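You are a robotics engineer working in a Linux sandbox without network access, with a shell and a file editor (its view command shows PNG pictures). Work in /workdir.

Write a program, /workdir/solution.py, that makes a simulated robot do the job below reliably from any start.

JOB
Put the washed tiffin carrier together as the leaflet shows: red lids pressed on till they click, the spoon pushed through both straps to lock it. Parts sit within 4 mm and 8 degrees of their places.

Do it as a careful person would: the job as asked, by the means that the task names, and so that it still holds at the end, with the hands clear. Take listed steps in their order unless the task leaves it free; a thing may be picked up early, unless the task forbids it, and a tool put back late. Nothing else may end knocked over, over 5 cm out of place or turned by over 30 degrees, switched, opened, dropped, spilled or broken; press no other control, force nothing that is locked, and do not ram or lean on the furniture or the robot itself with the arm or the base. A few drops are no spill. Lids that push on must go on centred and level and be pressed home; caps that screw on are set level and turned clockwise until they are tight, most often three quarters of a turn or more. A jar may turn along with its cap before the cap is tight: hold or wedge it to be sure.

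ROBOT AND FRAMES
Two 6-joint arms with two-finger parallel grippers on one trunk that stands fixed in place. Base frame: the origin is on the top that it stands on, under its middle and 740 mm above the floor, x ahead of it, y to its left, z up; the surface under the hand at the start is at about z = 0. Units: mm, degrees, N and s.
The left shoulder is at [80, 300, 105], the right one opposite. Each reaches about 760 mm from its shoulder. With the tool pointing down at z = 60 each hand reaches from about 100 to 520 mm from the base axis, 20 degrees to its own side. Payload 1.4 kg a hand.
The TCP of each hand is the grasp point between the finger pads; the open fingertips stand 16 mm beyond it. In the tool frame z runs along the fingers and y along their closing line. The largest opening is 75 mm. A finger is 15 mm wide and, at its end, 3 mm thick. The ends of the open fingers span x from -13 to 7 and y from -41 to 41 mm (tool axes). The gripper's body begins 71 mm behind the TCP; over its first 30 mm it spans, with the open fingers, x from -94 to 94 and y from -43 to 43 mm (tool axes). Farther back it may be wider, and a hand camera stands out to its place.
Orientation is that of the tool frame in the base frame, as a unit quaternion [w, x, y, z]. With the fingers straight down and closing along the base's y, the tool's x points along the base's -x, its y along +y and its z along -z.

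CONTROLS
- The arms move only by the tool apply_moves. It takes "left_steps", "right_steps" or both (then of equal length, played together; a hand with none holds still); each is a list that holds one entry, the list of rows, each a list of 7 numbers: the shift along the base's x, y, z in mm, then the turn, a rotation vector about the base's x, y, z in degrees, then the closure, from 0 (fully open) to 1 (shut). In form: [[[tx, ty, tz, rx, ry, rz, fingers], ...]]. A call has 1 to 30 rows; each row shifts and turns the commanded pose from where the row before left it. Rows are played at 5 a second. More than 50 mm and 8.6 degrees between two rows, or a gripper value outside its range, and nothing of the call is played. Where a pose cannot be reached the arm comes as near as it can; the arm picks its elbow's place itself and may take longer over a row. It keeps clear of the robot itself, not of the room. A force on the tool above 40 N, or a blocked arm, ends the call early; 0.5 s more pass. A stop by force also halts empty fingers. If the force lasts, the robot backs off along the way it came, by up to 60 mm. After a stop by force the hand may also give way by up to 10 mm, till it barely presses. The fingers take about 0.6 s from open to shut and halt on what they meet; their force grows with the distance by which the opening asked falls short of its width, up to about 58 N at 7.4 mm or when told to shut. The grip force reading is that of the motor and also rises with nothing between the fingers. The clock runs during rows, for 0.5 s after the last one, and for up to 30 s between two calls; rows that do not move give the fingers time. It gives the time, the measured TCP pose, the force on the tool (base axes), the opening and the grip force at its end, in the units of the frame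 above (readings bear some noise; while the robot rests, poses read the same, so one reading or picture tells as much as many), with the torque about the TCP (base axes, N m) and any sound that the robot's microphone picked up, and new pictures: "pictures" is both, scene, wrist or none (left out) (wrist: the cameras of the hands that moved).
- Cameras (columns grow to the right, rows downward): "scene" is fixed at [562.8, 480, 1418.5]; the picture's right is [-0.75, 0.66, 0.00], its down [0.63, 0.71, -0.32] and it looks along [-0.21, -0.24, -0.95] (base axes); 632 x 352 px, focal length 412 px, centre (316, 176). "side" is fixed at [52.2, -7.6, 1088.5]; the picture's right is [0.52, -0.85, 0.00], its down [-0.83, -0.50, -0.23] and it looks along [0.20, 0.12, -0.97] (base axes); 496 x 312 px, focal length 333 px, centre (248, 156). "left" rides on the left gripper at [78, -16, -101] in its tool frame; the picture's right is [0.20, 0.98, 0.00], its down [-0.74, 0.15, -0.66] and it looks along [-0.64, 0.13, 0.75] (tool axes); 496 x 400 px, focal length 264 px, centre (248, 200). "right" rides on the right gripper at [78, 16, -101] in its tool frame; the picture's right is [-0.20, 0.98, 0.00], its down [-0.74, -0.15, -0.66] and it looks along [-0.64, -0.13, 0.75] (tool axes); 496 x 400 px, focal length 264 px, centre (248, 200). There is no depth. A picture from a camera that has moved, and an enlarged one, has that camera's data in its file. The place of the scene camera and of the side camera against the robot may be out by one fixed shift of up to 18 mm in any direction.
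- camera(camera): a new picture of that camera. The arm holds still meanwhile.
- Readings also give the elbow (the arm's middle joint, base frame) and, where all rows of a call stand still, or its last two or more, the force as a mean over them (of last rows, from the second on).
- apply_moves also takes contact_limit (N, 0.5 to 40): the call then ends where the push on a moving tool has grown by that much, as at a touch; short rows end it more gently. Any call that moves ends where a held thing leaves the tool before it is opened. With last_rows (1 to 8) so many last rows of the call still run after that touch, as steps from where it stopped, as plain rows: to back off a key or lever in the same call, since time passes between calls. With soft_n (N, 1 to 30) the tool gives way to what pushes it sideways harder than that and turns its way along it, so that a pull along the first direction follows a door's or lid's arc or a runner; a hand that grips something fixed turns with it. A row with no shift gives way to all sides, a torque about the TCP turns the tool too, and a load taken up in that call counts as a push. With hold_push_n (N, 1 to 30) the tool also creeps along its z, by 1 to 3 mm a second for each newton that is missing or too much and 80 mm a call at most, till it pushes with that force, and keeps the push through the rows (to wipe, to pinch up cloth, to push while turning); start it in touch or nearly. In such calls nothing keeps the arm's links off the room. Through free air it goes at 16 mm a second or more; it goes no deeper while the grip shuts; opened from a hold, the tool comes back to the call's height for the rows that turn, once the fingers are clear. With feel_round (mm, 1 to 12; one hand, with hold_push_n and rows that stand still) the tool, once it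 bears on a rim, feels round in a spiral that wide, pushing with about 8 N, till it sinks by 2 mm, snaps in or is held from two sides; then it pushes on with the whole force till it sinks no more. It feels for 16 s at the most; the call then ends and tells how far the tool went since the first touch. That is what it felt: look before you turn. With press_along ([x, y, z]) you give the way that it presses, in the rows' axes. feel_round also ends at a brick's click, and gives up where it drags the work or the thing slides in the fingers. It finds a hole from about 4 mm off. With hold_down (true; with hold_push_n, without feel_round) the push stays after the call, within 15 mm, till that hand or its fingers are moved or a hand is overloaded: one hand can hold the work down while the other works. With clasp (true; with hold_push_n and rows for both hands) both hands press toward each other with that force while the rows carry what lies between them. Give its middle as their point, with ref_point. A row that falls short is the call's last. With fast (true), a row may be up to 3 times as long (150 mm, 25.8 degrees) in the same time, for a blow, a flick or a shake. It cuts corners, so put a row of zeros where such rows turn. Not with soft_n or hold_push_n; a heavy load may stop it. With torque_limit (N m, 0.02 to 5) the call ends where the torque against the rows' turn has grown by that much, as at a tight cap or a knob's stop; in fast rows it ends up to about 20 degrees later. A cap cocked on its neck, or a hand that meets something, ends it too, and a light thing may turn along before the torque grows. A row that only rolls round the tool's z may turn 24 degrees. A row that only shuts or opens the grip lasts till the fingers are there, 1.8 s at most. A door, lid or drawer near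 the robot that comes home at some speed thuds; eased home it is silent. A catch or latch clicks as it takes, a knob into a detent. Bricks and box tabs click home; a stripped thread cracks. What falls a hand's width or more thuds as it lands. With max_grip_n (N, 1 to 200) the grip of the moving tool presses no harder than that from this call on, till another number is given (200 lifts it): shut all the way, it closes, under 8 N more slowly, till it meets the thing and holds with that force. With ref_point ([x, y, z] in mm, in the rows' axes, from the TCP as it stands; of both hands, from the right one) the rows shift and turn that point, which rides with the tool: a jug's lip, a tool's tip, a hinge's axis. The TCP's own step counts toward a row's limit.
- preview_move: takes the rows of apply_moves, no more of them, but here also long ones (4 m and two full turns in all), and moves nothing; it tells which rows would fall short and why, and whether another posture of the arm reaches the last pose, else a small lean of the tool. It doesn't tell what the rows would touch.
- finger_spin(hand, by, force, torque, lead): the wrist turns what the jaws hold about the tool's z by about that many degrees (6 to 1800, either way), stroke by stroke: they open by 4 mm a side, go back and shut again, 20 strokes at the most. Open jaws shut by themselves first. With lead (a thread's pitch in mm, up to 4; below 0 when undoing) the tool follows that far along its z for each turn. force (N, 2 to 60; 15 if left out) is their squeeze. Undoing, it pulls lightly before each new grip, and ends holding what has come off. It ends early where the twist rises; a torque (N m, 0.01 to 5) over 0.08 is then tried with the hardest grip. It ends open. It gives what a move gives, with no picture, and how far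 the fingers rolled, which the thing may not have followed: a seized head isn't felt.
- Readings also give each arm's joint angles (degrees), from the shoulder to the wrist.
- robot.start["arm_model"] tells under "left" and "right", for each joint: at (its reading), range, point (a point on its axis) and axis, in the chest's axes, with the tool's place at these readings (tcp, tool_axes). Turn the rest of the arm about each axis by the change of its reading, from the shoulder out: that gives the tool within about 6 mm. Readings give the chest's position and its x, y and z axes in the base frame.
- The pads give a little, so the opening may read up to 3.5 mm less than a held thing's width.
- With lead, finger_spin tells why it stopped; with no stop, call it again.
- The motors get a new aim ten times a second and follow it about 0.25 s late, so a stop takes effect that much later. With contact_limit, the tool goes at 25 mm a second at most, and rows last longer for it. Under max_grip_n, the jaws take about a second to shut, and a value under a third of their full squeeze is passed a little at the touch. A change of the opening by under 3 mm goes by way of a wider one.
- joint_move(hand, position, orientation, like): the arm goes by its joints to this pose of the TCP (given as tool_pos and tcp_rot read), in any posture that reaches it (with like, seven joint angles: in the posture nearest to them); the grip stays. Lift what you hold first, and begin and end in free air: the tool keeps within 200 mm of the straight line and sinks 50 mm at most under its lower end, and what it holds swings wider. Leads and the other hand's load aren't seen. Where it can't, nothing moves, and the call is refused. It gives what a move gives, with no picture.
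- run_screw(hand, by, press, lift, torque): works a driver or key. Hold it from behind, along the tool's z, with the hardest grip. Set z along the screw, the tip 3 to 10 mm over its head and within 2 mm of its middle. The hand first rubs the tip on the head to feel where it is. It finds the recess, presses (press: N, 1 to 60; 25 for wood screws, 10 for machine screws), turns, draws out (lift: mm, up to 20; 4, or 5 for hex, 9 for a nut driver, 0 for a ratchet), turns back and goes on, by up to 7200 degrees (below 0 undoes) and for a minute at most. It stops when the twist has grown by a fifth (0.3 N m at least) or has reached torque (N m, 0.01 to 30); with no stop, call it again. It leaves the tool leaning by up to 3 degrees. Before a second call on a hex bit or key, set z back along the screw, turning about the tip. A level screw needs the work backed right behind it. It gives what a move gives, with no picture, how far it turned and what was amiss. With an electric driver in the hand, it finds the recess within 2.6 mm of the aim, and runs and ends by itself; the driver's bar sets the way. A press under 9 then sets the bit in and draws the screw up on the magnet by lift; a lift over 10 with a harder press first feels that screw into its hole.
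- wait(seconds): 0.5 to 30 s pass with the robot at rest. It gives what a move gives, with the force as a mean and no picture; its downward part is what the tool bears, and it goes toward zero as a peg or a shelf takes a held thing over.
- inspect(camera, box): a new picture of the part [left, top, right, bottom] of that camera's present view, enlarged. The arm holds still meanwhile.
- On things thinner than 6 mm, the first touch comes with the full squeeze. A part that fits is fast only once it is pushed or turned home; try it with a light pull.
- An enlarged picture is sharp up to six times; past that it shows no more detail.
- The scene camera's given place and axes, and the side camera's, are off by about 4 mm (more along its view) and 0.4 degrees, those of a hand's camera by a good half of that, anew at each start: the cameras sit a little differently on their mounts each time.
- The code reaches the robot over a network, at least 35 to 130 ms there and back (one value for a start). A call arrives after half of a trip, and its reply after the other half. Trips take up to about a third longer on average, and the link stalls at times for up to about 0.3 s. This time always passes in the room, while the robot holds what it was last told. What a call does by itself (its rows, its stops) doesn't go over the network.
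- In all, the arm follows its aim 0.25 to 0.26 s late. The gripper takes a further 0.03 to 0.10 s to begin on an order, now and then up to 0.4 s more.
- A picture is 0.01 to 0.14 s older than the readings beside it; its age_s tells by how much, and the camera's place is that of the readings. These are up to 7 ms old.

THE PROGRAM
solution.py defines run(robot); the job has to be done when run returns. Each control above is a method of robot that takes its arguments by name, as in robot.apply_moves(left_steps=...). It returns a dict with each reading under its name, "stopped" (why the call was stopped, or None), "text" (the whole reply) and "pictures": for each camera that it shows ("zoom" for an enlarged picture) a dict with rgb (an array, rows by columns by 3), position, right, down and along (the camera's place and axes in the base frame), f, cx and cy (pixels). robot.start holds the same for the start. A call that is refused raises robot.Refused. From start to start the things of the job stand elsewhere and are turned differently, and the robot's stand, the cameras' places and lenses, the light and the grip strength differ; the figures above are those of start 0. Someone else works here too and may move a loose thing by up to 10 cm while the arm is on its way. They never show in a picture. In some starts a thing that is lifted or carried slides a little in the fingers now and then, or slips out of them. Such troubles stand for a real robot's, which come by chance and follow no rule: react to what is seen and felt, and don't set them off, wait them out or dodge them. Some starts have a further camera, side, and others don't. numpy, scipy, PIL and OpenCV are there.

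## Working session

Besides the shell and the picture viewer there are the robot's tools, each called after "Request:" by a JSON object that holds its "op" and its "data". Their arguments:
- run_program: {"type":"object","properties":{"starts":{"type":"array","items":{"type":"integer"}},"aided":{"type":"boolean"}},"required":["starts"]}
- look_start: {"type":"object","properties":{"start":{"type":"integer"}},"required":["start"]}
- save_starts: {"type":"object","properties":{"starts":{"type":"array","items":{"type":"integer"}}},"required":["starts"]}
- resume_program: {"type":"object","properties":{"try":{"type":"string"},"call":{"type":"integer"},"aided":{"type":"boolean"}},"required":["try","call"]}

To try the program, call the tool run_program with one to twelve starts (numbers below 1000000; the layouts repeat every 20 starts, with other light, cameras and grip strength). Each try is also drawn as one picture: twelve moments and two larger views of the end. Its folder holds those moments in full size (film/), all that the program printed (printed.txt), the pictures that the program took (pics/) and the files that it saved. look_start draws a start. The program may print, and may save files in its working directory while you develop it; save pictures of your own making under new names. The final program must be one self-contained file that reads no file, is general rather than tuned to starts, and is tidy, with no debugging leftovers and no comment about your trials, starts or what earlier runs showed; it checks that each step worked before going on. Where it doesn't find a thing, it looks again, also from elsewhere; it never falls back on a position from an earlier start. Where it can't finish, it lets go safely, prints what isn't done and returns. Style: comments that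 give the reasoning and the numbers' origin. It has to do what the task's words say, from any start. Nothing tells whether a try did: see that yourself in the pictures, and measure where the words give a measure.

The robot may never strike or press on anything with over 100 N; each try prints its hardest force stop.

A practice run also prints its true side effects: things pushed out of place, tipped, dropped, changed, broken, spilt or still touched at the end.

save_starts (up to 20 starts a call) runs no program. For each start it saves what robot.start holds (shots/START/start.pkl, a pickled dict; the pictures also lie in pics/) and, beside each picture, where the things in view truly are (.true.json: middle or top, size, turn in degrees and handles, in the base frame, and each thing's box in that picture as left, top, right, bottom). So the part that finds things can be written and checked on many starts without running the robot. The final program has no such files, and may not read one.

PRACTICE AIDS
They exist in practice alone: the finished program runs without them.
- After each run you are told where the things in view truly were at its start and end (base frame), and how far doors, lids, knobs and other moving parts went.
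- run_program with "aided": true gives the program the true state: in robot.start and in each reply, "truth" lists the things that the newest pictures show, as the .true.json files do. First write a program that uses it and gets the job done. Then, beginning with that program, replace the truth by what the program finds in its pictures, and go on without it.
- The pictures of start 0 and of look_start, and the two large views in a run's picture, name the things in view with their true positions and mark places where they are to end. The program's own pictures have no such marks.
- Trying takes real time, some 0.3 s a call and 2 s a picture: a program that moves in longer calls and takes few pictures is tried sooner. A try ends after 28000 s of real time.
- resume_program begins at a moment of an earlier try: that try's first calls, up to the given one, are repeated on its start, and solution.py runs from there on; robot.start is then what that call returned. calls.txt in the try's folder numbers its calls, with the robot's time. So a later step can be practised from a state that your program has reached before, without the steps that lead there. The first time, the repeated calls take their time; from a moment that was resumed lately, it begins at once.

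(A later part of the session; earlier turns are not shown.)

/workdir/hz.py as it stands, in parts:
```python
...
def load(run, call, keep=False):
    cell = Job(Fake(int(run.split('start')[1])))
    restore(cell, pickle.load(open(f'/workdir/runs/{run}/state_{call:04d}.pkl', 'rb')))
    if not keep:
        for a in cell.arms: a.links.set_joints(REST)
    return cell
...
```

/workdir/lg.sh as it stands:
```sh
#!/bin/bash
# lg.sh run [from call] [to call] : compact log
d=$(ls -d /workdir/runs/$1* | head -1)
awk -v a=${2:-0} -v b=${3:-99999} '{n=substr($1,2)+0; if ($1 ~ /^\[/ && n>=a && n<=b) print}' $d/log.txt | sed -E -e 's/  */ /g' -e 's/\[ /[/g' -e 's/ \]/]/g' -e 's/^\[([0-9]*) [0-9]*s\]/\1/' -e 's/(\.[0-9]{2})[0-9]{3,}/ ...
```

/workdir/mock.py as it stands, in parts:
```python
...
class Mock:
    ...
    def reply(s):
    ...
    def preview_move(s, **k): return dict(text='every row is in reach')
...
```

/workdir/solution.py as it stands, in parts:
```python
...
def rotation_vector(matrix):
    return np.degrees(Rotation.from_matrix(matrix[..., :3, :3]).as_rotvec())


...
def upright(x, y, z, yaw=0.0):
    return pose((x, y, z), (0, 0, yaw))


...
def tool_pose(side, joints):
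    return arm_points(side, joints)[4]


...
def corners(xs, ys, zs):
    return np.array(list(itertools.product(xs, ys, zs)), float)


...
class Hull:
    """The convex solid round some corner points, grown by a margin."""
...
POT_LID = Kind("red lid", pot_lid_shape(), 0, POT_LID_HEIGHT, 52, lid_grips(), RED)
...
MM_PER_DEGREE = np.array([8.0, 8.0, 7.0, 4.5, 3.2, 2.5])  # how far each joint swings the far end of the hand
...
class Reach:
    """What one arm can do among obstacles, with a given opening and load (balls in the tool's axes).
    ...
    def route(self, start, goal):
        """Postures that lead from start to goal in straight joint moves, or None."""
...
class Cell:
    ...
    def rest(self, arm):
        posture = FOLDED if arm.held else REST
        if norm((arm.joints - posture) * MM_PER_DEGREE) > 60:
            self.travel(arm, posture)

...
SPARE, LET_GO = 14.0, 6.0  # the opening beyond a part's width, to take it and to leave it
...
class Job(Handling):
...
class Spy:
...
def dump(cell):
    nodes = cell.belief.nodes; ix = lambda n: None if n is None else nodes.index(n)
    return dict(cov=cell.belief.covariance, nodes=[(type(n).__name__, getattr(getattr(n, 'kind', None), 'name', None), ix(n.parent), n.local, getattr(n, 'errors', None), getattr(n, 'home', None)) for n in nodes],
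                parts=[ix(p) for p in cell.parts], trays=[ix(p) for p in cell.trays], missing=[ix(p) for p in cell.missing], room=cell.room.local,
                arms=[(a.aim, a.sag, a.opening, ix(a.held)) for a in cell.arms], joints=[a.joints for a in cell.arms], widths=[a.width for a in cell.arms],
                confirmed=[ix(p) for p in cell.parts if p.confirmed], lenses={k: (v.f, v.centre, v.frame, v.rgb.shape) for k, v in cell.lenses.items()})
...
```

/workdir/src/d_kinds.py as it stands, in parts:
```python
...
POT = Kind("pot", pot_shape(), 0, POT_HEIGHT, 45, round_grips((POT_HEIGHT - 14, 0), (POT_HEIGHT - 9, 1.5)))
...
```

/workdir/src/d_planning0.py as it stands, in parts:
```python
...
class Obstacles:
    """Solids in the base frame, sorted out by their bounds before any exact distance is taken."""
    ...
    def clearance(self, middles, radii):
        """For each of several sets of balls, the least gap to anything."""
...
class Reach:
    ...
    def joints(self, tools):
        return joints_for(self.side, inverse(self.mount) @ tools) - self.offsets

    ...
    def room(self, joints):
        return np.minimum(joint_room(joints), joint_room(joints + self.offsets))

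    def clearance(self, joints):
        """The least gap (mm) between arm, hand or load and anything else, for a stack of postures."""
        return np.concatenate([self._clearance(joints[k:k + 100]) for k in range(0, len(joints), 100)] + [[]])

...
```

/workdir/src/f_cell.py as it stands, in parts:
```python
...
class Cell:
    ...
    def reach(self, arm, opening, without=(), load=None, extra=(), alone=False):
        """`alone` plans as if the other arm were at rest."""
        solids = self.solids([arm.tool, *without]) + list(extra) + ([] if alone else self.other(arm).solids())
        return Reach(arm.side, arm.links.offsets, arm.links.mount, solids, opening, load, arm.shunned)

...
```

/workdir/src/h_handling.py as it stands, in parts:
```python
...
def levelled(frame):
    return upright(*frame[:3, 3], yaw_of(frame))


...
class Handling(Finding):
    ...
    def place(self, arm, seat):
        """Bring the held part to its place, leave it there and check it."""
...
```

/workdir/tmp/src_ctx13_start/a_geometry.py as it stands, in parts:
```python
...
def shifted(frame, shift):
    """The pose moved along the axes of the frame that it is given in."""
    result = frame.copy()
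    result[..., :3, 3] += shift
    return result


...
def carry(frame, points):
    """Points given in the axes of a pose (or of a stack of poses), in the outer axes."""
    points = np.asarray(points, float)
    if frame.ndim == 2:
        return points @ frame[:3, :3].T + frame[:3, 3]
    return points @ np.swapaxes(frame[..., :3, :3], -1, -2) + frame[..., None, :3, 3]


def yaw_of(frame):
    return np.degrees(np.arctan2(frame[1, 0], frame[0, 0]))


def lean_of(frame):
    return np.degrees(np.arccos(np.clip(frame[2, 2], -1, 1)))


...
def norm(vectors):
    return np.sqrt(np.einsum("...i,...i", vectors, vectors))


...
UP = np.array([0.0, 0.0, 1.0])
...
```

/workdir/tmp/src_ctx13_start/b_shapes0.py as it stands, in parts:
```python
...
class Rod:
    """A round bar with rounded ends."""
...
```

View /workdir/tmp/a.png

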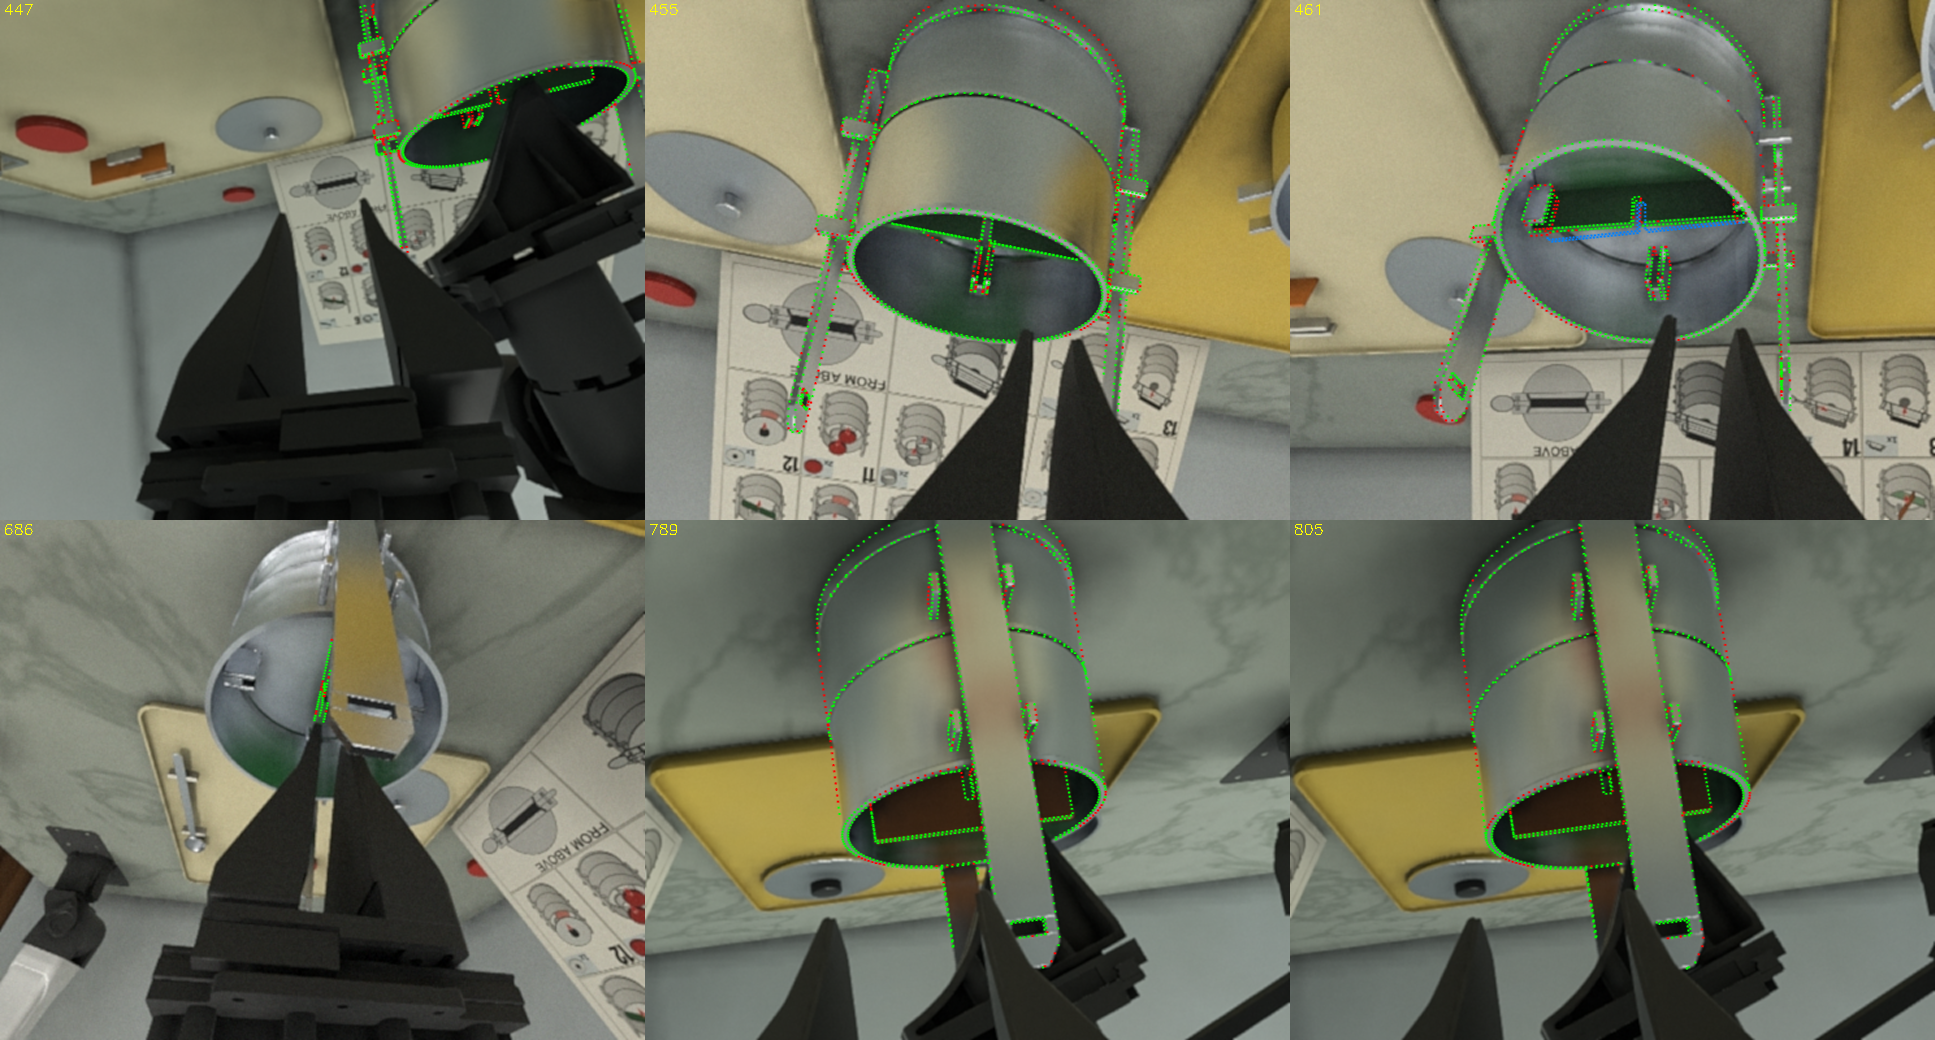

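```bash
cd /workdir && grep -nE "found pot|fetch pot|TROUBLE|move " runs/030_start64/log.txt | cut -c1-150 | head -40; sed -n 195,216p src/b_shapes1.py; ls runs/030_start64/state_07* runs/030_start64/state_06*; grep -i "pot" runs/030_start64/printed.txt | head
```

```text
16:[16 13s] found pot [ 547. -341.    0.] 0 0.99
18:[16 13s] found pot [ 261. -278.    4.] 0 0.9
19:[16 13s] found pot [  29. -169.   -0.] 0 0.78
20:[16 13s] found pot [128. -14.   0.] 0 0.76
118:[118 162s] fetch pot right lack 0.0 seat [3.14 3.25] [ 543.36 -346.44    0.  ] tilt 38.00000000000003 [-5.54  0.   32.92]
121:[122 173s] TROUBLE the pot isn't where it was
124:[128 181s] found pot [ 532. -439.    0.] 0 0.98
125:[128 181s] fetch pot right lack 0.0 seat [3.14 3.25] [ 256.22 -283.65    4.  ] tilt 38.00000000000003 [-3.71 -4.12 32.92]
177:[180 244s] fetch pot left lack 0.0 seat [2.74 2.74] [121.05 -17.69  -0.06] tilt 8.537736562175269e-07 [-0. -0. 32.]
741:[674 853s] fetch pot right lack 7.389644451905042e-13 seat [3.25 3.25] [ 533.63 -437.81    0.  ] tilt 38.00000000000003 [-5.54  0.   32.92]
791:[724 913s] fetch pot left lack inf seat [-1.92 -1.8 ] [  24.04 -172.62    0.  ] tilt 19.99999999999997 [ 3.08  0.   32.75]
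792:[724 913s] TROUBLE the pot isn't where it was
795:[926 1226s] found pot [  24. -173.    0.] 0 0.77
796:[926 1226s] fetch pot left lack inf seat [-1.92 -1.8 ] [  24.05 -172.61    0.  ] tilt 19.99999999999997 [ 3.08  0.   32.75]
797:[926 1226s] TROUBLE the pot isn't where it was
798:[1126 1540s] found pot [  24. -173.    0.] 0 0.78
799:[1126 1540s] fetch pot left lack inf seat [-1.92 -1.8 ] [  24.06 -172.64    0.  ] tilt 19.99999999999997 [ 3.08  0.   32.75]
800:[1126 1540s] TROUBLE the pot isn't where it was
801:[1327 1858s] found pot [  24. -173.    0.] 0 0.78
802:[1327 1858s] fetch pot left lack inf seat [-1.92 -1.8 ] [  24.06 -172.55    0.  ] tilt 19.99999999999997 [ 3.08  0.   32.75]
803:[1327 1858s] TROUBLE the pot isn't where it was
804:[1528 2178s] found pot [  24. -173.    0.] 0 0.78
805:[1528 2178s] fetch pot left lack inf seat [-1.92 -1.8 ] [  24.06 -172.58    0.  ] tilt 19.99999999999997 [ 3.08  0.   32.75]
806:[1528 2178s] TROUBLE the pot isn't where it was
807:[1728 2491s] found pot [  24. -173.    0.] 0 0.77
808:[1728 2491s] fetch pot left lack inf seat [-1.92 -1.8 ] [  24.07 -172.6     0.  ] tilt 19.99999999999997 [ 3.08  0.   32.75]
809:[1728 2491s] TROUBLE the pot isn't where it was
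810:[1928 2803s] found pot [  24. -173.    0.] 0 0.78
811:[1928 2803s] fetch pot left lack inf seat [-1.92 -1.8 ] [  24.08 -172.63    0.  ] tilt 19.99999999999997 [ 3.08  0.   32.75]
812:[1928 2803s] TROUBLE the pot isn't where it was
813:[2128 3116s] found pot [  24. -173.    0.] 0 0.78
814:[2128 3116s] fetch pot left lack inf seat [-1.92 -1.8 ] [  24.11 -172.6     0.  ] tilt 19.99999999999997 [ 3.08  0.   32.75]
815:[2128 3116s] TROUBLE the pot isn't where it was
def room_shape():
    far = 2000
    shape = Shape(Hull(np.vstack([LEAFLET, LEAFLET * (1, 1, 0) + (10, 0, 0)]), -0.15))
    shape.box((-far, far), (-far, far), (-100, 0)).box((WALL_AHEAD, far), (-far, far), (0, far))
    for side in BOTH:
        shape.box((-far, far), (side * WALL_ASIDE, side * far), (0, far))
    return shape


# The robot refuses moves that, by its readings, come within these zones round its pole and the arms' feet.
KEEP_OUT = [Rod((0, 0, 60), (-110, 0, 540), 46)] + [
    Hull(np.vstack([Shape().circle(55, 110, "", (60, 300 * side), 20).points,
                    corners((12, 108), (188 * side, 412 * side), (0, 60))])) for side in BOTH]


def stand_solids():
    """The robot's camera pole, which leans back, and the arms' feet, in the base frame."""
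    solids = [Tube(52, 0, 40, roof=True), Rod((0, 0, 0), (0, 0, 100), 40), Rod((0, 0, 60), (-110, 0, 540), 28)]
    for side in BOTH:
        solids += [Hull(corners((24, 96), (side * 200, side * 400), (0, 20))),
                   Tube(45, 0, 60, roof=True, at=(60, side * 300))]
    return solids
runs/030_start64/state_0602.pkl
runs/030_start64/state_0624.pkl
runs/030_start64/state_0674.pkl
runs/030_start64/state_0695.pkl
runs/030_start64/state_0724.pkl
Not done, because the pot isn't where it was. Still to be put in: pot, red lid, red lid, knobbed lid, handle, spoon.
```

```bash
cd /workdir && W=130 ./lg.sh 030_start67 36 160 | grep -v "glide" | cut -c1-130; W=130 ./lg.sh 030_start65 1205 1230; W=130 ./lg.sh 030_start69 1150 1400 | grep -E "enter|TROUBLE|after|slid|way|watch"
```

```text
37 see 37 frame: OK 0.84/1/618 0.84/0/618 [0.8 0.2 0.5 0.2 0. -0.] sd [2.3 2.3 2.1]
37 see 37 two-well tin: OK 0.88/2/382 [0.8 0.7 0.4 -0.1 0. 0.2] sd [0.7 1.5 0.6]
37 watch 26 0.41
37 watch 16 0.26
37 watch 33 0.89
37 rehearse [282.86 2.25 -0.24] 91 [0. -3.2 -3.61 -0.23 0. -1.64 0. -4. -3.4 -3.56 4.1 0.]
37 watch 33 0.44
37 watch 48 0.44
37 rehearse [350. 0. 0.] 0 [0. -3.2 -3.2 -0.24 0. -1.64 0. -4. -3.4 -3.24 10.12]
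37 watch 38 0.44
37 watch 44 0.46
37 watch 32 1.31
37 rehearse [350. 0. 0.] 30 [0. -3.2 -3.2 -0.24 0. -1.14 0. -4. -3.4 -3.56 -2.4 0.]
37 move frame left 0.0 [350. 0. 0.] 29.99 1
37 PICK left frame
41 see 41 frame: OK 0.79/0/535 0.79/0/535 [-0.4 -0. 0.2 0. 0.2 -0.1] sd [1.5 1.5 1.]
45 see 45 frame: OK 0.77/4/133 [0.4 -0.3 0.6 -0. 0.2 -0.] sd [1.1 1.1 0.7]
50 see 50 frame: OK 0.83/4/153 [-1.4 0.3 0.6 -0. 0.2 -0.2] sd [0.8 1. 0.7]
58 width 2.8
58 PLACE left frame
60 see 60 frame: OK 0.76/0/219 [0.9 0. -0.1 -0. -0.3 -0.1] sd [5. 5.6 2.3]
60 way 0 0 10.92
63 see 63 frame: OK 0.78/0/215 [0.1 -0.2 0.2 0.1 0. -0.1] sd [0.2 0.9 0.9]
70 see 70 frame: OK 0.80/0/216 [-0. -0. 0.1 0. 0. 0.] sd [0.2 0.8 0.8]
84 see 84 frame: OK 0.79/0/540 0.80/0/541 [0.8 0.2 -0.3 -0.1 0. -0.3] sd [3.3 3.2 1.1]
84 after True [-0.04 0.76 0.05 0.24]
84 PUT two-well tin cpu 28 MB 249
84 fetch two-well tin right lack 0.0 seat [10.82 11.2] [240.97 182.07 4.03] tilt 36.0 [7.03 58.52 48.06]
84 PICK right two-well tin
89 see 89 two-well tin: OK 0.86/5/407 [0.9 -0.1 1.3 -0.3 -0.7 0.2] sd [1.4 2.2 1.8]
95 see 95 two-well tin: OK 0.90/6/311 [-1.1 -1. -0.2 -0. -0.2 -0.1] sd [0.8 0.8 0.8]
103 width 2.6
103 PLACE right two-well tin
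105 see 105 two-well tin: OK 0.93/1/208 [-0.4 -0. -0.3 0.4 -0.2 -1.] sd [2.9 2. 2.3]
105 way 0 0 12.0
109 see 109 frame: OK 0.89/6/424 [0.3 -3.7 -0.7 -0.3 0.2 -0.2] sd [1.7 1.6 1.1]
109 way 0 0 12.0
112 see 112 two-well tin: OK 0.32/5/215 0.86/3/300 [7.8 -1.6 -3.8 -1.2 -8.8 -1.3] sd [0.4 0.3 0.2]
113 TROUBLE the two-well tin has caught on a strap
114 PLACE right two-well tin
116 see 116 two-well tin: OK 0.87/0/300 [0. -0.1 -0.1 -0. 0. -0.] sd [0.4 0.4 0.4]
116 TROUBLE the two-well tin sits badly in the hand
116 PLACE right two-well tin
118 see 118 two-well tin: OK 0.87/0/299 [0. -0.1 -0. -0. 0. -0.] sd [0.3 0.3 0.3]
118 way 0 0 6.74
121 see 121 two-well tin: OK 0.86/0/301 [0. 0. -0. -0. -0. -0.1] sd [0.3 0.3 0.2]
130 see 130 two-well tin: OK 0.88/1/299 [0.1 -0. 0.1 -0.1 -0. -0.1] sd [0.3 0.2 0.2]
141 see 141 two-well tin: OK 0.88/4/431 [2.5 0.3 1.7 -0.1 -0.4 0.] sd [2.9 2.8 1.1]
141 after True [0.21 1.86 0.21 0.04]
141 fetch two-well tin right lack 0.0 seat [10.83 11.2] [250.21 181.07 4.21] tilt 36.0 [7.03 58.52 48.06]
141 PICK right two-well tin
145 see 145 two-well tin: OK 0.87/3/402 [0.3 1.3 0.5 0. -0.1 0.1] sd [1. 0.9 0.8]
150 see 150 two-well tin: OK 0.91/1/311 [-0.3 -0.2 0.4 -0. 0.1 -0.] sd [0.7 0.7 0.6]
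158 width 2.2
158 PLACE right two-well tin
160 see 160 two-well tin: OK 0.93/4/208 [-2.2 0.1 -0.5 0.1 -0.3 -3.] sd [3. 1.8 2.3]
160 way 0 0 11.87
1205 see 1205 handle: OK 0.78/1/283 0.77/0/282 [-0.2 -0.1 0. 0.1 -0. 0.] sd [0.6 0.2 0.3]
1205 see 1205 knobbed lid: OK 0.96/2/56 [-0.5 0.5 0.8 -0. 0.5 -0.] sd [1.3 1.3 1.1]
1206 glide r z=198.1 miss [0.1 0.4 -0.9] 0.6 F [3. 5. 4.] 
1207 glide r z=187.1 miss [0.6 1.3 -0.4] 0.8 F [3. 6. 4.] 
1209 see 1209 handle: OK 0.77/1/283 0.76/0/284 [-0.1 -0.1 0. 0. -0. 0.] sd [0.5 0.1 0.3]
1209 see 1209 knobbed lid: OK 0.94/2/58 [0.7 0.8 0.2 -0.1 0. -0.] sd [0.9 1. 0.8]
1210 glide r z=187.1 miss [0. -0.3 -0.1] 0.6 F [2. 4. 3.] 
1211 glide r z=185.2 miss [-0.6 -0.7 -1.5] 0.6 F [2. 5. 3.] 
1212 glide r z=183.4 miss [-0.5 -1.2 -1.4] 0.5 F [2. 6. 5.] 
1213 glide r z=181.5 miss [-0.4 -1.5 -3.3] 1.0 F [2. 4. 8.] 
1214 glide r z=179.6 miss [-0.1 -3.1 -3.8] 1.4 F [-4. -6. 0.] 
1215 glide r z=169.1 miss [-4.7 -9.3 -13.] 3.4 F [0. -0. 12.] 
1217 see 1217 handle: OK 0.55/15/288 0.71/0/293 [-3.5 -0.4 0.3 -0.4 3.6 0.3] sd [0.4 0.1 0.2]
1217 see 1217 knobbed lid: OK 0.87/5/51 [0.4 -0. -2.4 0. -0.3 0.] sd [1.3 1.3 1.2]
1217 slid [-0.04 0.19 0.74 0.04 -3.64 0.43]
1218 glide r z=169.1 miss [-6.3 -13.3 -14.2] 4.4 F [-1. -3. 7.] 
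1219 glide r z=169.1 miss [-7.6 -14.3 -14.4] 4.1 F [-3. -6. 3.] 
1220 glide r z=169.1 miss [-8.2 -14.3 -14.1] 4.5 F [1. 3. 9.] 
1221 glide r z=169.1 miss [-6.4 -15.3 -14.8] 4.2 F [-2. -3. 1.] 
1222 glide r z=169.1 miss [-5.8 -14.8 -15.] 4.1 F [2. 4. 8.] 
1223 glide r z=169.1 miss [-5.4 -14.5 -14.4] 4.2 F [2. 2. 9.] 
1224 glide r z=198.1 miss [0.5 2. 4.] 1.0 F [-2. -5. -4.] 
1224 TROUBLE the right hand doesn't get to where it is sent
1225 glide r z=264.5 miss [1.6 1.2 1.7] 0.7 F [-3. -5. -6.] 
1226 glide r z=284.5 miss [-0.4 0.8 0.3] 0.5 F [-3. -6. -7.] 
1226 PLACE right handle
1228 see 1228 handle: OK 0.45/2/295 0.76/0/316 [-3.8 -0.1 0.4 0. 3.9 -0.1] sd [0.6 0.2 0.3]
1228 way 1 0 12.0
1150 way 5 7 5.35
1154 way 5 7 5.11
1155 watch 43 1.07
1173 enter 156.2 0 False [152.11 1.02 5.54 0.22] [152.11 0.02 1.02 5.52 -0.52 -0.2]
1179 TROUBLE the spoon sticks on its way in
1186 way 5 7 9.03
1189 way 5 7 8.92
1190 watch 43 1.06
1211 enter 156.2 0 False [150.9 1.48 5.8 0.52] [150.9 -0.41 1.42 5.8 -0.23 0.54]
1227 slid [-3.02 -0.14 1.23 -0.05 -1.28 -0.06]
1250 enter 22.90 0 False [17.92 1.94 0.8 0.06] [17.92 -0.16 1.93 0.8 -0.09 0.06]
1260 after True [-0.32 0.36 0.06 0.46]
```

```bash
cd /workdir && grep -n "JOINT_LOW\|JOINT_HIGH" src/a_geometry.py | head -4; cat > tmp/p64.py <<'E'
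from hz import *
cell = load('030_start64', 724)
pot = [p for p in cell.parts if p.kind is POT and p.parent is None][0]
print(pot.place, [ (p.kind.name, p.place.round()) for p in cell.parts if norm(p.place-pot.place)<150])
print([a.links.offsets for a in cell.arms])
for arm in cell.arms:
    kind = POT; turned = levelled(pot.pose) @ kind.turns
    tools = (turned[:, None] @ kind.grips).reshape(-1, 4, 4)
    R = cell.reach(arm, 59, [pot], alone=True)
    for h in (5, 60):
        T = shifted(tools, h*UP); q = R.joints(T); room = R.room(q); ok = room > 1
        print(arm.name, h, 'in range', ok.sum(), 'of', len(ok))
        if not ok.any(): continue
        q = q[ok]; c = R.clearance(q); o = np.argsort(-c)[:4]
        hand = carry(R.tools(q), R.balls[:, :3]); g1 = R.obstacles.clearance(hand, R.balls[:, 3])
        ko = R.keep_out; R.keep_out = Obstacles([Rod((0,0,-900),(0,0,-800),1)]); c2 = R.clearance(q); R.keep_out = ko
        for k in list(o) + list(np.argsort(-c2)[:4]): print('  ', q[k], 'c', round(c[k],1), 'no keepout', round(c2[k],1), 'hand', round(g1[k],1), 'room', room[ok][k].round(1), 'tilt', round(180-lean_of(T[ok][k])), 'yaw', round(yaw_of(T[ok][k])))
E
python3 tmp/p64.py; cat runs/030_start64/printed.txt | tail -30 | cut -c1-200
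```

```text
92:JOINT_LOW = np.array([-148, -88, ELBOW_STRAIGHT + 8, -88, 2, -118.0])
93:JOINT_HIGH = np.array([173, 118, 175, 88, 178, 118.0])
152:    return np.nan_to_num(np.minimum(joints - JOINT_LOW, JOINT_HIGH - joints).min(axis=-1), nan=-99)
[  24.04 -172.62    0.  ] [('pot', array([  24., -173.,    0.]))]
[array([-0.27,  0.18,  0.07,  3.37, -2.36, -4.41]), array([-0.09,  0.64, -0.09,  0.54, -0.26, -1.53])]
left 5 in range 206 of 480
   [ 97.63  40.17  66.53  53.32 104.06  40.14] c -5.0 no keepout 23.8 hand 23.8 room 31.3 tilt 20 yaw 120
   [ 97.63  40.26  67.51  52.25 104.06  40.14] c -5.5 no keepout 20.9 hand 20.9 room 32.4 tilt 20 yaw 120
   [95.39 51.54 46.18 70.23 97.8  39.15] c -5.8 no keepout 23.3 hand 23.3 room 14.4 tilt 10 yaw 120
   [ 97.22  38.95  68.77  50.18 100.38  28.11] c -7.1 no keepout 8.0 hand 8.0 room 34.5 tilt 20 yaw 108
   [95.66 51.56 46.19 69.21 96.02 27.53] c -9.9 no keepout 25.5 hand 25.5 room 15.4 tilt 10 yaw 108
   [ 97.63  40.17  66.53  53.32 104.06  40.14] c -5.0 no keepout 23.8 hand 23.8 room 31.3 tilt 20 yaw 120
   [95.39 51.54 46.18 70.23 97.8  39.15] c -5.8 no keepout 23.3 hand 23.3 room 14.4 tilt 10 yaw 120
   [ 97.63  40.26  67.51  52.25 104.06  40.14] c -5.5 no keepout 20.9 hand 20.9 room 32.4 tilt 20 yaw 120
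left 60 in range 118 of 480
   [ 90.59  16.69  98.87  18.56  71.26 -16.97] c 17.1 no keepout 28.3 hand 28.3 room 66.1 tilt 46 yaw 60
   [ 92.12  21.95  87.64  31.96  75.22 -18.28] c 16.4 no keepout 30.0 hand 30.0 room 52.7 tilt 38 yaw 60
   [ 93.59  28.6   74.97  45.27  79.12 -18.97] c 15.3 no keepout 30.0 hand 30.0 room 39.4 tilt 30 yaw 60
   [ 90.6   16.93  99.71  17.47  71.26 -16.96] c 13.3 no keepout 27.7 hand 27.7 room 66.9 tilt 46 yaw 60
   [ 84.1   43.65  55.73  74.71  72.13 100.62] c -5.2 no keepout 30.0 hand 30.0 room 9.9 tilt 20 yaw -168
   [ 87.49  45.69  48.73  80.15  82.17 103.78] c -4.8 no keepout 30.0 hand 30.0 room 4.5 tilt 10 yaw -168
   [ 84.09  43.78  54.36  75.95  72.13 100.61] c -1.2 no keepout 30.0 hand 30.0 room 8.7 tilt 20 yaw -168
   [ 87.49  46.01  47.01  81.55  82.17 103.77] c -0.7 no keepout 30.0 hand 30.0 room 3.1 tilt 10 yaw -168
right 5 in range 304 of 480
   [123.56 -12.87 137.5   62.31  95.07 -30.69] c -3.4 no keepout -2.9 hand 6.0 room 25.1 tilt 10 yaw -24
   [123.55 -13.34 136.64  63.64  95.07 -30.7 ] c -3.5 no keepout -1.9 hand 9.4 room 23.8 tilt 10 yaw -24
   [ 97.73 -21.19 139.8   60.17  89.58  27.17] c -3.9 no keepout 4.3 hand 12.4 room 27.3 tilt 0 yaw -108
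   [127.6   -2.85 133.18  65.83  99.15 -25.66] c -3.9 no keepout -1.7 hand 6.5 room 21.6 tilt 20 yaw -24
   [ 86.34  -2.25 131.86  67.42  80.9   26.17] c -5.3 no keepout 9.4 hand 9.4 room 20.0 tilt 20 yaw -120
   [ 89.94 -12.37 136.23  63.72  84.62  30.89] c -5.4 no keepout 8.9 hand 8.9 room 23.7 tilt 10 yaw -120
   [ 95.02 -22.38 140.55  60.64  89.57  36.46] c -6.5 no keepout 8.0 hand 8.0 room 26.8 tilt 0 yaw -120
   [ 81.33  -4.91 134.31  66.55  78.79  32.94] c -9.9 no keepout 7.5 hand 7.5 room 20.9 tilt 20 yaw -132
right 60 in range 299 of 480
   [ 89.74 -15.57 125.74  77.43  84.65  30.69] c 17.8 no keepout 22.4 hand 30.0 room 10.0 tilt 10 yaw -120
   [102.84 -32.65 132.07  70.69  94.69  31.99] c 17.8 no keepout 17.8 hand 30.0 room 16.8 tilt 10 yaw -108
   [ 86.16  -6.6  122.6   81.06  80.95  26.  ] c 17.3 no keepout 18.4 hand 18.4 room 6.4 tilt 20 yaw -120
   [ 94.79 -24.39 129.09  74.12  89.57  36.23] c 17.0 no keepout 17.0 hand 30.0 room 13.3 tilt 0 yaw -120
   [ 89.74 -15.57 125.74  77.43  84.65  30.69] c 17.8 no keepout 22.4 hand 30.0 room 10.0 tilt 10 yaw -120
   [ 89.76 -15.42 126.78  76.24  84.64  30.71] c 14.1 no keepout 22.1 hand 28.2 room 11.2 tilt 10 yaw -120
   [ 81.14  -9.27 124.86  80.4   78.85  32.76] c 13.9 no keepout 19.8 hand 30.0 room 7.1 tilt 20 yaw -132
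   [ 97.51 -23.3  128.42  73.66  89.58  26.94] c 6.0 no keepout 19.6 hand 30.0 room 13.8 tilt 0 yaw -108
Not done, because the pot isn't where it was. Still to be put in: pot, red lid, red lid, knobbed lid, handle, spoon.
```

```bash
cd /workdir && grep -h -i "refused\|out of reach" runs/0[12]*/log.txt runs/030*/log.txt | cut -c1-330 | sort | uniq | head -30; cat src/a_geometry.py | sed -n 85,161p
```

```text
<run_path>.Trouble: the left hand was stopped: left hand out of reach, approached as far as the arm can
<run_path>.Trouble: the right hand was stopped as it rose: right hand out of reach, approached as far as the arm can
[1106 1396s]     glide r z=57.4 miss [ 0.3 -0.2 -9.5] 0.3 F [-0. -0.  1.] right hand out of reach, approached as far as the arm can
[1106 1396s]   reply {'right hand out of reach, approached as far as the arm can': "row 1 (row 1: the arm would meet the robot's body; short by 4.0 mm and 0.0 degrees)"}
[1121 1410s]     glide r z=57.3 miss [-0.7 -0.1 -7.6] 0.3 F [ 2. -2.  2.] right hand out of reach, approached as far as the arm can
[1121 1410s]   reply {'right hand out of reach, approached as far as the arm can': "row 2 (row 2: the arm would meet the robot's body; short by 7.0 mm and 0.0 degrees)"}
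[1139 1427s]     glide r z=57.3 miss [-0.4 -1.3 -9.1] 0.3 F [ 1. -2.  2.] right hand out of reach, approached as far as the arm can
[1139 1427s]   reply {'right hand out of reach, approached as far as the arm can': "row 1 (row 1: the arm would meet the robot's body; short by 4.0 mm and 0.0 degrees)"}
[1156 1443s]     glide r z=57.3 miss [ 0.3  0.6 -7.3] 0.2 F [-1. -0.  2.] right hand out of reach, approached as far as the arm can
[1156 1443s]   reply {'right hand out of reach, approached as far as the arm can': "row 2 (row 2: the arm would meet the robot's body; short by 6.0 mm and 0.0 degrees)"}
[1172 1459s]     glide r z=57.3 miss [-0.3  0.7 -6.1] 0.1 F [0. 0. 2.] right hand out of reach, approached as far as the arm can
[1172 1459s]   reply {'right hand out of reach, approached as far as the arm can': "row 2 (row 2: the arm would meet the robot's body; short by 6.0 mm and 0.0 degrees)"}
[1187 1474s]     glide r z=57.3 miss [-0.3  1.  -8.3] 0.1 F [-0. -1.  2.] right hand out of reach, approached as far as the arm can
[1187 1474s]   reply {'right hand out of reach, approached as far as the arm can': "row 2 (row 2: the arm would meet the robot's body; short by 6.0 mm and 0.0 degrees)"}
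[1203 1490s]     glide r z=57.3 miss [-0.9 -0.1 -8.8] 0.3 F [ 0. -0.  2.] right hand out of reach, approached as far as the arm can
[1203 1490s]   reply {'right hand out of reach, approached as far as the arm can': "row 1 (row 1: the arm would meet the robot's body; short by 3.0 mm and 0.0 degrees)"}
[1220 1506s]     glide r z=57.3 miss [-1.   0.7 -6.8] 0.3 F [-0. -1.  1.] right hand out of reach, approached as far as the arm can
[1220 1506s]   reply {'right hand out of reach, approached as far as the arm can': "row 2 (row 2: the arm would meet the robot's body; short by 6.0 mm and 0.0 degrees)"}
[178 238s]     glide l z=36.5 miss [ 0.   1.  -4.8] 0.5 F [1. 1. 3.] left hand out of reach, approached as far as the arm can
[178 238s]   reply {'left hand out of reach, approached as far as the arm can': "row 2 (row 2: the arm would meet the robot's body; short by 4.0 mm and 0.0 degrees)"}
[191 254s]     glide l z=55.3 miss [-0.1  0.9 -3.1] 0.3 F [0. 0. 1.] left hand out of reach, approached as far as the arm can
[191 254s]   reply {'left hand out of reach, approached as far as the arm can': "row 2 (row 2: the arm would meet the robot's body; short by 4.0 mm and 0.0 degrees)"}
[204 268s]     glide l z=45.8 miss [-0.6 -0.7 -8.5] 0.2 F [ 0. -4.  0.] left hand out of reach, approached as far as the arm can
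[204 268s]   reply {'left hand out of reach, approached as far as the arm can': "row 1 (row 1: the arm would meet the robot's body; short by 5.0 mm and 0.0 degrees)"}
[217 281s]     glide l z=45.8 miss [ 0.5  0.3 -9.9] 0.5 F [-0.  6. -2.] left hand out of reach, approached as far as the arm can
[217 281s]   reply {'left hand out of reach, approached as far as the arm can': "row 1 (row 1: the arm would meet the robot's body; short by 5.0 mm and 1.0 degrees)"}
[232 299s]     glide l z=45.8 miss [-0.8  1.4 -7.2] 0.3 F [-1.  1.  2.] left hand out of reach, approached as far as the arm can
[232 299s]   reply {'left hand out of reach, approached as far as the arm can': "row 2 (row 2: the arm would meet the robot's body; short by 5.0 mm and 0.0 degrees)"}
[251 322s]     glide l z=45.8 miss [  0.7   0.8 -10.8] 0.5 F [1. 2. 1.] left hand out of reach, approached as far as the arm can
[251 322s]   reply {'left hand out of reach, approached as far as the arm can': "row 1 (row 1: the arm would meet the robot's body; short by 6.0 mm and 0.0 degrees)"}


SIDE = {"left": 1, "right": -1}
# The arm's measures, read off robot.start["arm_model"] (mm and degrees).
SHOULDER_OFFSET, UPPER_ARM, FOREARM, WRIST_LINK = 20.0, 264.0, 252.2, 74.0
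ELBOW_STRAIGHT = 13.76  # the elbow's reading when upper arm and forearm are in line
TCP_FROM_WRIST = np.array([44.1, 0.0, 166.3])  # in the tool's axes, from where joints 5 and 6 cross
JOINT_LOW = np.array([-148, -88, ELBOW_STRAIGHT + 8, -88, 2, -118.0])
JOINT_HIGH = np.array([173, 118, 175, 88, 178, 118.0])
UP = np.array([0.0, 0.0, 1.0])


def arm_foot(side):
    """The point of joint 1's axis at the shoulder's height."""
    return np.array([60.0, 300.0 * side, 105.0])


def arm_points(side, joints):
    """Shoulder, elbow, joint 4, wrist centre and the tool's pose for joint angles (or a stack)."""
    q = np.radians(np.moveaxis(np.asarray(joints, float), -1, 0))[..., None]
    out = np.cos(q[0]) * [1, 0, 0] + np.sin(-side * q[0]) * [0, 1, 0]
    across = np.cross(UP, out)

    def pitched(angle):
        return np.sin(angle) * out + np.cos(angle) * UP

    link, swing, roll = pitched(q[1] + q[2] + q[3]), side * (q[4] - np.pi / 2), -side * q[5]
    shoulder = arm_foot(side) + SHOULDER_OFFSET * out
    elbow = shoulder + UPPER_ARM * pitched(q[1])
    knuckle = elbow + FOREARM * pitched(q[1] + q[2] - np.radians(ELBOW_STRAIGHT))
    wrist = knuckle + WRIST_LINK * link
    z = np.cos(swing) * link + np.sin(swing) * across
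    unrolled = np.cross(across, link)
    x = np.cos(roll) * unrolled + np.sin(roll) * np.cross(z, unrolled)
    tool = np.zeros(z.shape[:-1] + (4, 4))
    tool[..., :3, :3] = np.stack([x, np.cross(z, x), z], axis=-1)
    tool[..., :3, 3] = wrist + tool[..., :3, :3] @ TCP_FROM_WRIST
    tool[..., 3, 3] = 1
    return shoulder, elbow, knuckle, wrist, tool


def tool_pose(side, joints):
    return arm_points(side, joints)[4]


def joints_for(side, tool):
    """The elbow-up joint angles for a tool pose (or a stack); NaN where it is too far."""
    wrist = tool[..., :3, 3] - tool[..., :3, :3] @ TCP_FROM_WRIST - arm_foot(side)
    out = unit(wrist * [1, 1, 0])
    across = np.cross(UP, out)
    x, z = tool[..., :3, 0], tool[..., :3, 2]
    swing = np.arcsin(np.clip((z * across).sum(-1), -1, 1))
    pitch = np.arctan2((z * out).sum(-1), z[..., 2]) % (2 * np.pi)
    reach = (wrist * out).sum(-1) - SHOULDER_OFFSET - WRIST_LINK * np.sin(pitch)
    rise = wrist[..., 2] - WRIST_LINK * np.cos(pitch)
    cosine = (reach ** 2 + rise ** 2 - UPPER_ARM ** 2 - FOREARM ** 2) / (2 * UPPER_ARM * FOREARM)
    bend = np.where(np.abs(cosine) <= 1, np.arccos(np.clip(cosine, -1, 1)), np.nan)
    q2 = np.arctan2(reach, rise) - np.arctan2(FOREARM * np.sin(bend), UPPER_ARM + FOREARM * np.cos(bend))
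    q3 = bend + np.radians(ELBOW_STRAIGHT)
    unrolled = np.cross(across, np.sin(pitch)[..., None] * out + np.cos(pitch)[..., None] * UP)
    roll = np.arctan2((x * np.cross(z, unrolled)).sum(-1), (x * unrolled).sum(-1))
    heading = np.arctan2(out[..., 1], out[..., 0])
    return np.degrees(np.stack([-side * heading, q2, q3, pitch - q2 - q3, np.pi / 2 + side * swing, -side * roll], -1))


def joint_room(joints):
    """Degrees left to the nearest joint limit; below zero where a pose is out of reach."""
    return np.nan_to_num(np.minimum(joints - JOINT_LOW, JOINT_HIGH - joints).min(axis=-1), nan=-99)


def hand_turn(heading, tilt):
    """The tool's pose at the origin with a level closing line.

    `heading` is the compass direction from the camera to the fingers; a positive `tilt` points the
    fingers that way, which lowers the camera.
    """
    return pose(turn=rotation((0, 0, heading)) @ rotation((0, 180 - tilt, 0)))
```

```bash
cd /workdir && cat build.sh e9.py && cat > e10.py <<'E'

def run(robot):
    job = Job(Spy(robot)); rng = np.random.default_rng(int(abs(robot.start['left_tool_pos'][0]) * 10)); out = []
    for arm in job.arms: job.rest(arm)
    table = [Hull(corners((-2e3, 2e3), (-2e3, 2e3), (-99, 0)))]
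    t0 = time.time()
    while len(out) < 350 and time.time() - t0 < 420:
        arm = job.arms[rng.integers(2)]; kind = (POT, POT_LID)[rng.integers(2)]
        R = Reach(arm.side, np.zeros(6), np.eye(4), job.stand + table, kind.width + SPARE)
        N = Reach(arm.side, np.zeros(6), np.eye(4), job.stand + table, kind.width + SPARE); N.keep_out = Obstacles([Rod((0, 0, -900), (0, 0, -800), 1)])
        at = upright(rng.uniform(-40, 190), rng.uniform(-330, 330), 0)
        tools = ((at @ kind.turns)[:, None] @ kind.grips).reshape(-1, 4, 4)[rng.choice(len(kind.turns) * len(kind.grips), 60)]
        q = R.joints(shifted(tools, 5 * UP)); hover = R.joints(shifted(tools, 70 * UP))
        ok = (R.room(q) > 2) & (R.room(hover) > 2)
        if not ok.any(): continue
        tools, q, hover = tools[ok], q[ok], hover[ok]
        c, n = R.clearance(q), N.clearance(q)
        good = np.flatnonzero((n > 1) & (c > -22) & (c < 6) & (c < n - 1) & (N.clearance(hover) > 10))
        if not len(good): continue
        k = good[0]
        way = N.route(arm.joints, hover[k])
        if way is None: continue
        lengths = np.cumsum([0] + [norm((b - a) * MM_PER_DEGREE) for a, b in zip(way, way[1:])])
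        s = np.linspace(0, lengths[-1], 23)[1:]
        post = [np.array([np.interp(v, lengths, np.array(way)[:, j]) for j in range(6)]) for v in s]
        post += list(R.joints(np.array([shifted(tools[k], h * UP) for h in (50, 35, 25, 15, 8, 0)])))
        T = tool_pose(arm.side, np.array([arm.aim, *post]))
        turns = rotation_vector(T[1:, :3, :3] @ np.swapaxes(T[:-1, :3, :3], 1, 2))
        rows = [[*st, 1 - (kind.width + SPARE) / 75] for st in np.hstack([np.diff(T[:, :3, 3], axis=0), turns]).round(4).tolist()]
        try: reply = robot.preview_move(**{f'{arm.name}_steps': [rows]})
        except robot.Refused as e: print('refused', e); continue
        out.append(dict(side=arm.side, post=np.array(post), opening=kind.width + SPARE, text=reply['text'], c=c[k], n=n[k]))
        if len(out) < 4: print(c[k], n[k], reply['text'][:600])
    pickle.dump(out, open('prev.pkl', 'wb')); print(len(out))
E
./build.sh e10.py && python3 -c "import ast;ast.parse(open('solution.py').read())"
```

```text
#!/bin/bash
# build.sh [experiment.py] : development build; build.sh final : the final program
cd /workdir
if [ "$1" = final ]; then cat src/[a-y]_*.py > solution.py; else cat src/[a-z]_*.py $1 > solution.py; fi
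python3 -m py_compile solution.py && wc -l solution.py
_run = run
def run(robot):
    try: _run(Spy(robot))
    except Exception: say(traceback.format_exc()); print(traceback.format_exc()[-300:])
2897 solution.py
```

Request:
{"op": "run_program", "data": {"starts": [0,4]}}

```text
start 0: the program ran to its end; ended at 77 s after 352 calls; force stops 0; side effects: none; picture: runs/031_start0/film.png
truly, at the start (base frame, mm): tiffin frame middle [350.0, 150.0, 92.0], turned -90.0 degrees; two-well tin middle [290.0, 330.0, 28.0], turned -50.0 degrees; pickle pot middle [149.0, -2.0, 15.0], turned -73.0 degrees; pickle pot middle [112.0, -107.0, 15.0], turned 62.0 degrees; two-well tin middle [290.0, 490.0, 28.0], turned -50.0 degrees; pickle pot middle [374.0, -381.0, 15.0], turned -99.0 degrees; pickle pot middle [295.0, -219.0, 19.0], turned -90.0 degrees; deep grooved tin middle [450.0, 330.0, 33.0], turned -50.0 degrees; long divider middle [495.0, -180.0, 18.0], turned -90.0 degrees; short divider middle [445.0, -180.0, 18.0], turned -90.0 degrees; flat inner lid middle [468.0, -25.0, 11.0], turned -90.0 degrees; black-knobbed lid middle [450.0, 490.0, 15.0], turned -90.0 degrees; carrying handle middle [340.0, -287.0, 32.0], turned 0.0 degrees; locking spoon middle [235.0, -90.0, 14.0], turned -90.0 degrees; pickle pot lid middle [368.0, 15.0, 9.0], turned -90.0 degrees; pickle pot lid middle [309.0, -64.0, 9.0], turned 92.0 degrees
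truly, at the end (base frame, mm): tiffin frame middle [350.0, 150.0, 92.0], turned -90.0 degrees; two-well tin middle [290.0, 330.0, 28.0], turned -50.0 degrees; pickle pot middle [149.0, -2.0, 15.0], turned -73.0 degrees; pickle pot middle [112.0, -107.0, 15.0], turned 62.0 degrees; two-well tin middle [290.0, 490.0, 28.0], turned -50.0 degrees; pickle pot middle [374.0, -381.0, 15.0], turned -99.0 degrees; pickle pot middle [295.0, -219.0, 19.0], turned -90.0 degrees; deep grooved tin middle [450.0, 330.0, 33.0], turned -50.0 degrees; long divider middle [495.0, -180.0, 18.0], turned -90.0 degrees; short divider middle [445.0, -180.0, 18.0], turned -90.0 degrees; flat inner lid middle [468.0, -25.0, 11.0], turned -90.0 degrees; black-knobbed lid middle [450.0, 490.0, 15.0], turned -90.0 degrees; carrying handle middle [340.0, -287.0, 32.0], turned 0.0 degrees; locking spoon middle [235.0, -90.0, 14.0], turned -90.0 degrees; pickle pot lid middle [368.0, 15.0, 9.0], turned -90.0 degrees; pickle pot lid middle [309.0, -64.0, 9.0], turned 92.0 degrees
2.499191568209085 21.02315239441065 every row is in reach
-0.648047766962236 4.323411378556045 every row is in reach
5.505404370822191 26.023152394411387 every row is in reach
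350

start 4: the program ran to its end; ended at 63 s after 352 calls; force stops 0; side effects: none; picture: runs/031_start4/film.png
truly, at the start (base frame, mm): tiffin frame middle [300.0, 0.0, 92.0], turned -90.0 degrees; two-well tin middle [240.0, 181.0, 28.0], turned -51.0 degrees; pickle pot middle [124.0, -17.0, 15.0], turned 125.0 degrees; pickle pot middle [258.0, -282.0, 19.0], turned -154.0 degrees; two-well tin middle [244.0, 341.0, 28.0], turned -51.0 degrees; pickle pot middle [544.0, -345.0, 15.0], turned 94.0 degrees; pickle pot middle [24.0, -173.0, 15.0], turned -139.0 degrees; deep grooved tin middle [400.0, 178.0, 33.0], turned -51.0 degrees; long divider middle [445.0, -330.0, 18.0], turned -90.0 degrees; short divider middle [395.0, -330.0, 18.0], turned -90.0 degrees; flat inner lid middle [418.0, -175.0, 11.0], turned -90.0 degrees; black-knobbed lid middle [404.0, 338.0, 15.0], turned -91.0 degrees; carrying handle middle [290.0, -437.0, 32.0], turned 0.0 degrees; locking spoon middle [185.0, -240.0, 14.0], turned -90.0 degrees; pickle pot lid middle [265.0, -121.0, 9.0], turned -69.0 degrees; pickle pot lid middle [318.0, -213.0, 9.0], turned -90.0 degrees
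truly, at the end (base frame, mm): tiffin frame middle [300.0, 0.0, 92.0], turned -90.0 degrees; two-well tin middle [240.0, 181.0, 28.0], turned -51.0 degrees; pickle pot middle [124.0, -17.0, 15.0], turned 125.0 degrees; pickle pot middle [258.0, -282.0, 19.0], turned -154.0 degrees; two-well tin middle [244.0, 341.0, 28.0], turned -51.0 degrees; pickle pot middle [544.0, -345.0, 15.0], turned 94.0 degrees; pickle pot middle [24.0, -173.0, 15.0], turned -139.0 degrees; deep grooved tin middle [400.0, 178.0, 33.0], turned -51.0 degrees; long divider middle [445.0, -330.0, 18.0], turned -90.0 degrees; short divider middle [395.0, -330.0, 18.0], turned -90.0 degrees; flat inner lid middle [418.0, -175.0, 11.0], turned -90.0 degrees; black-knobbed lid middle [404.0, 338.0, 15.0], turned -91.0 degrees; carrying handle middle [290.0, -437.0, 32.0], turned 0.0 degrees; locking spoon middle [185.0, -240.0, 14.0], turned -90.0 degrees; pickle pot lid middle [265.0, -121.0, 9.0], turned -69.0 degrees; pickle pot lid middle [318.0, -213.0, 9.0], turned -90.0 degrees
-11.238703591233403 7.523152394410911 every row is in reach
-6.60986788742882 5.975692795393128 every row is in reach
-9.291085754776653 8.708914245223347 every row is in reach
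350
```

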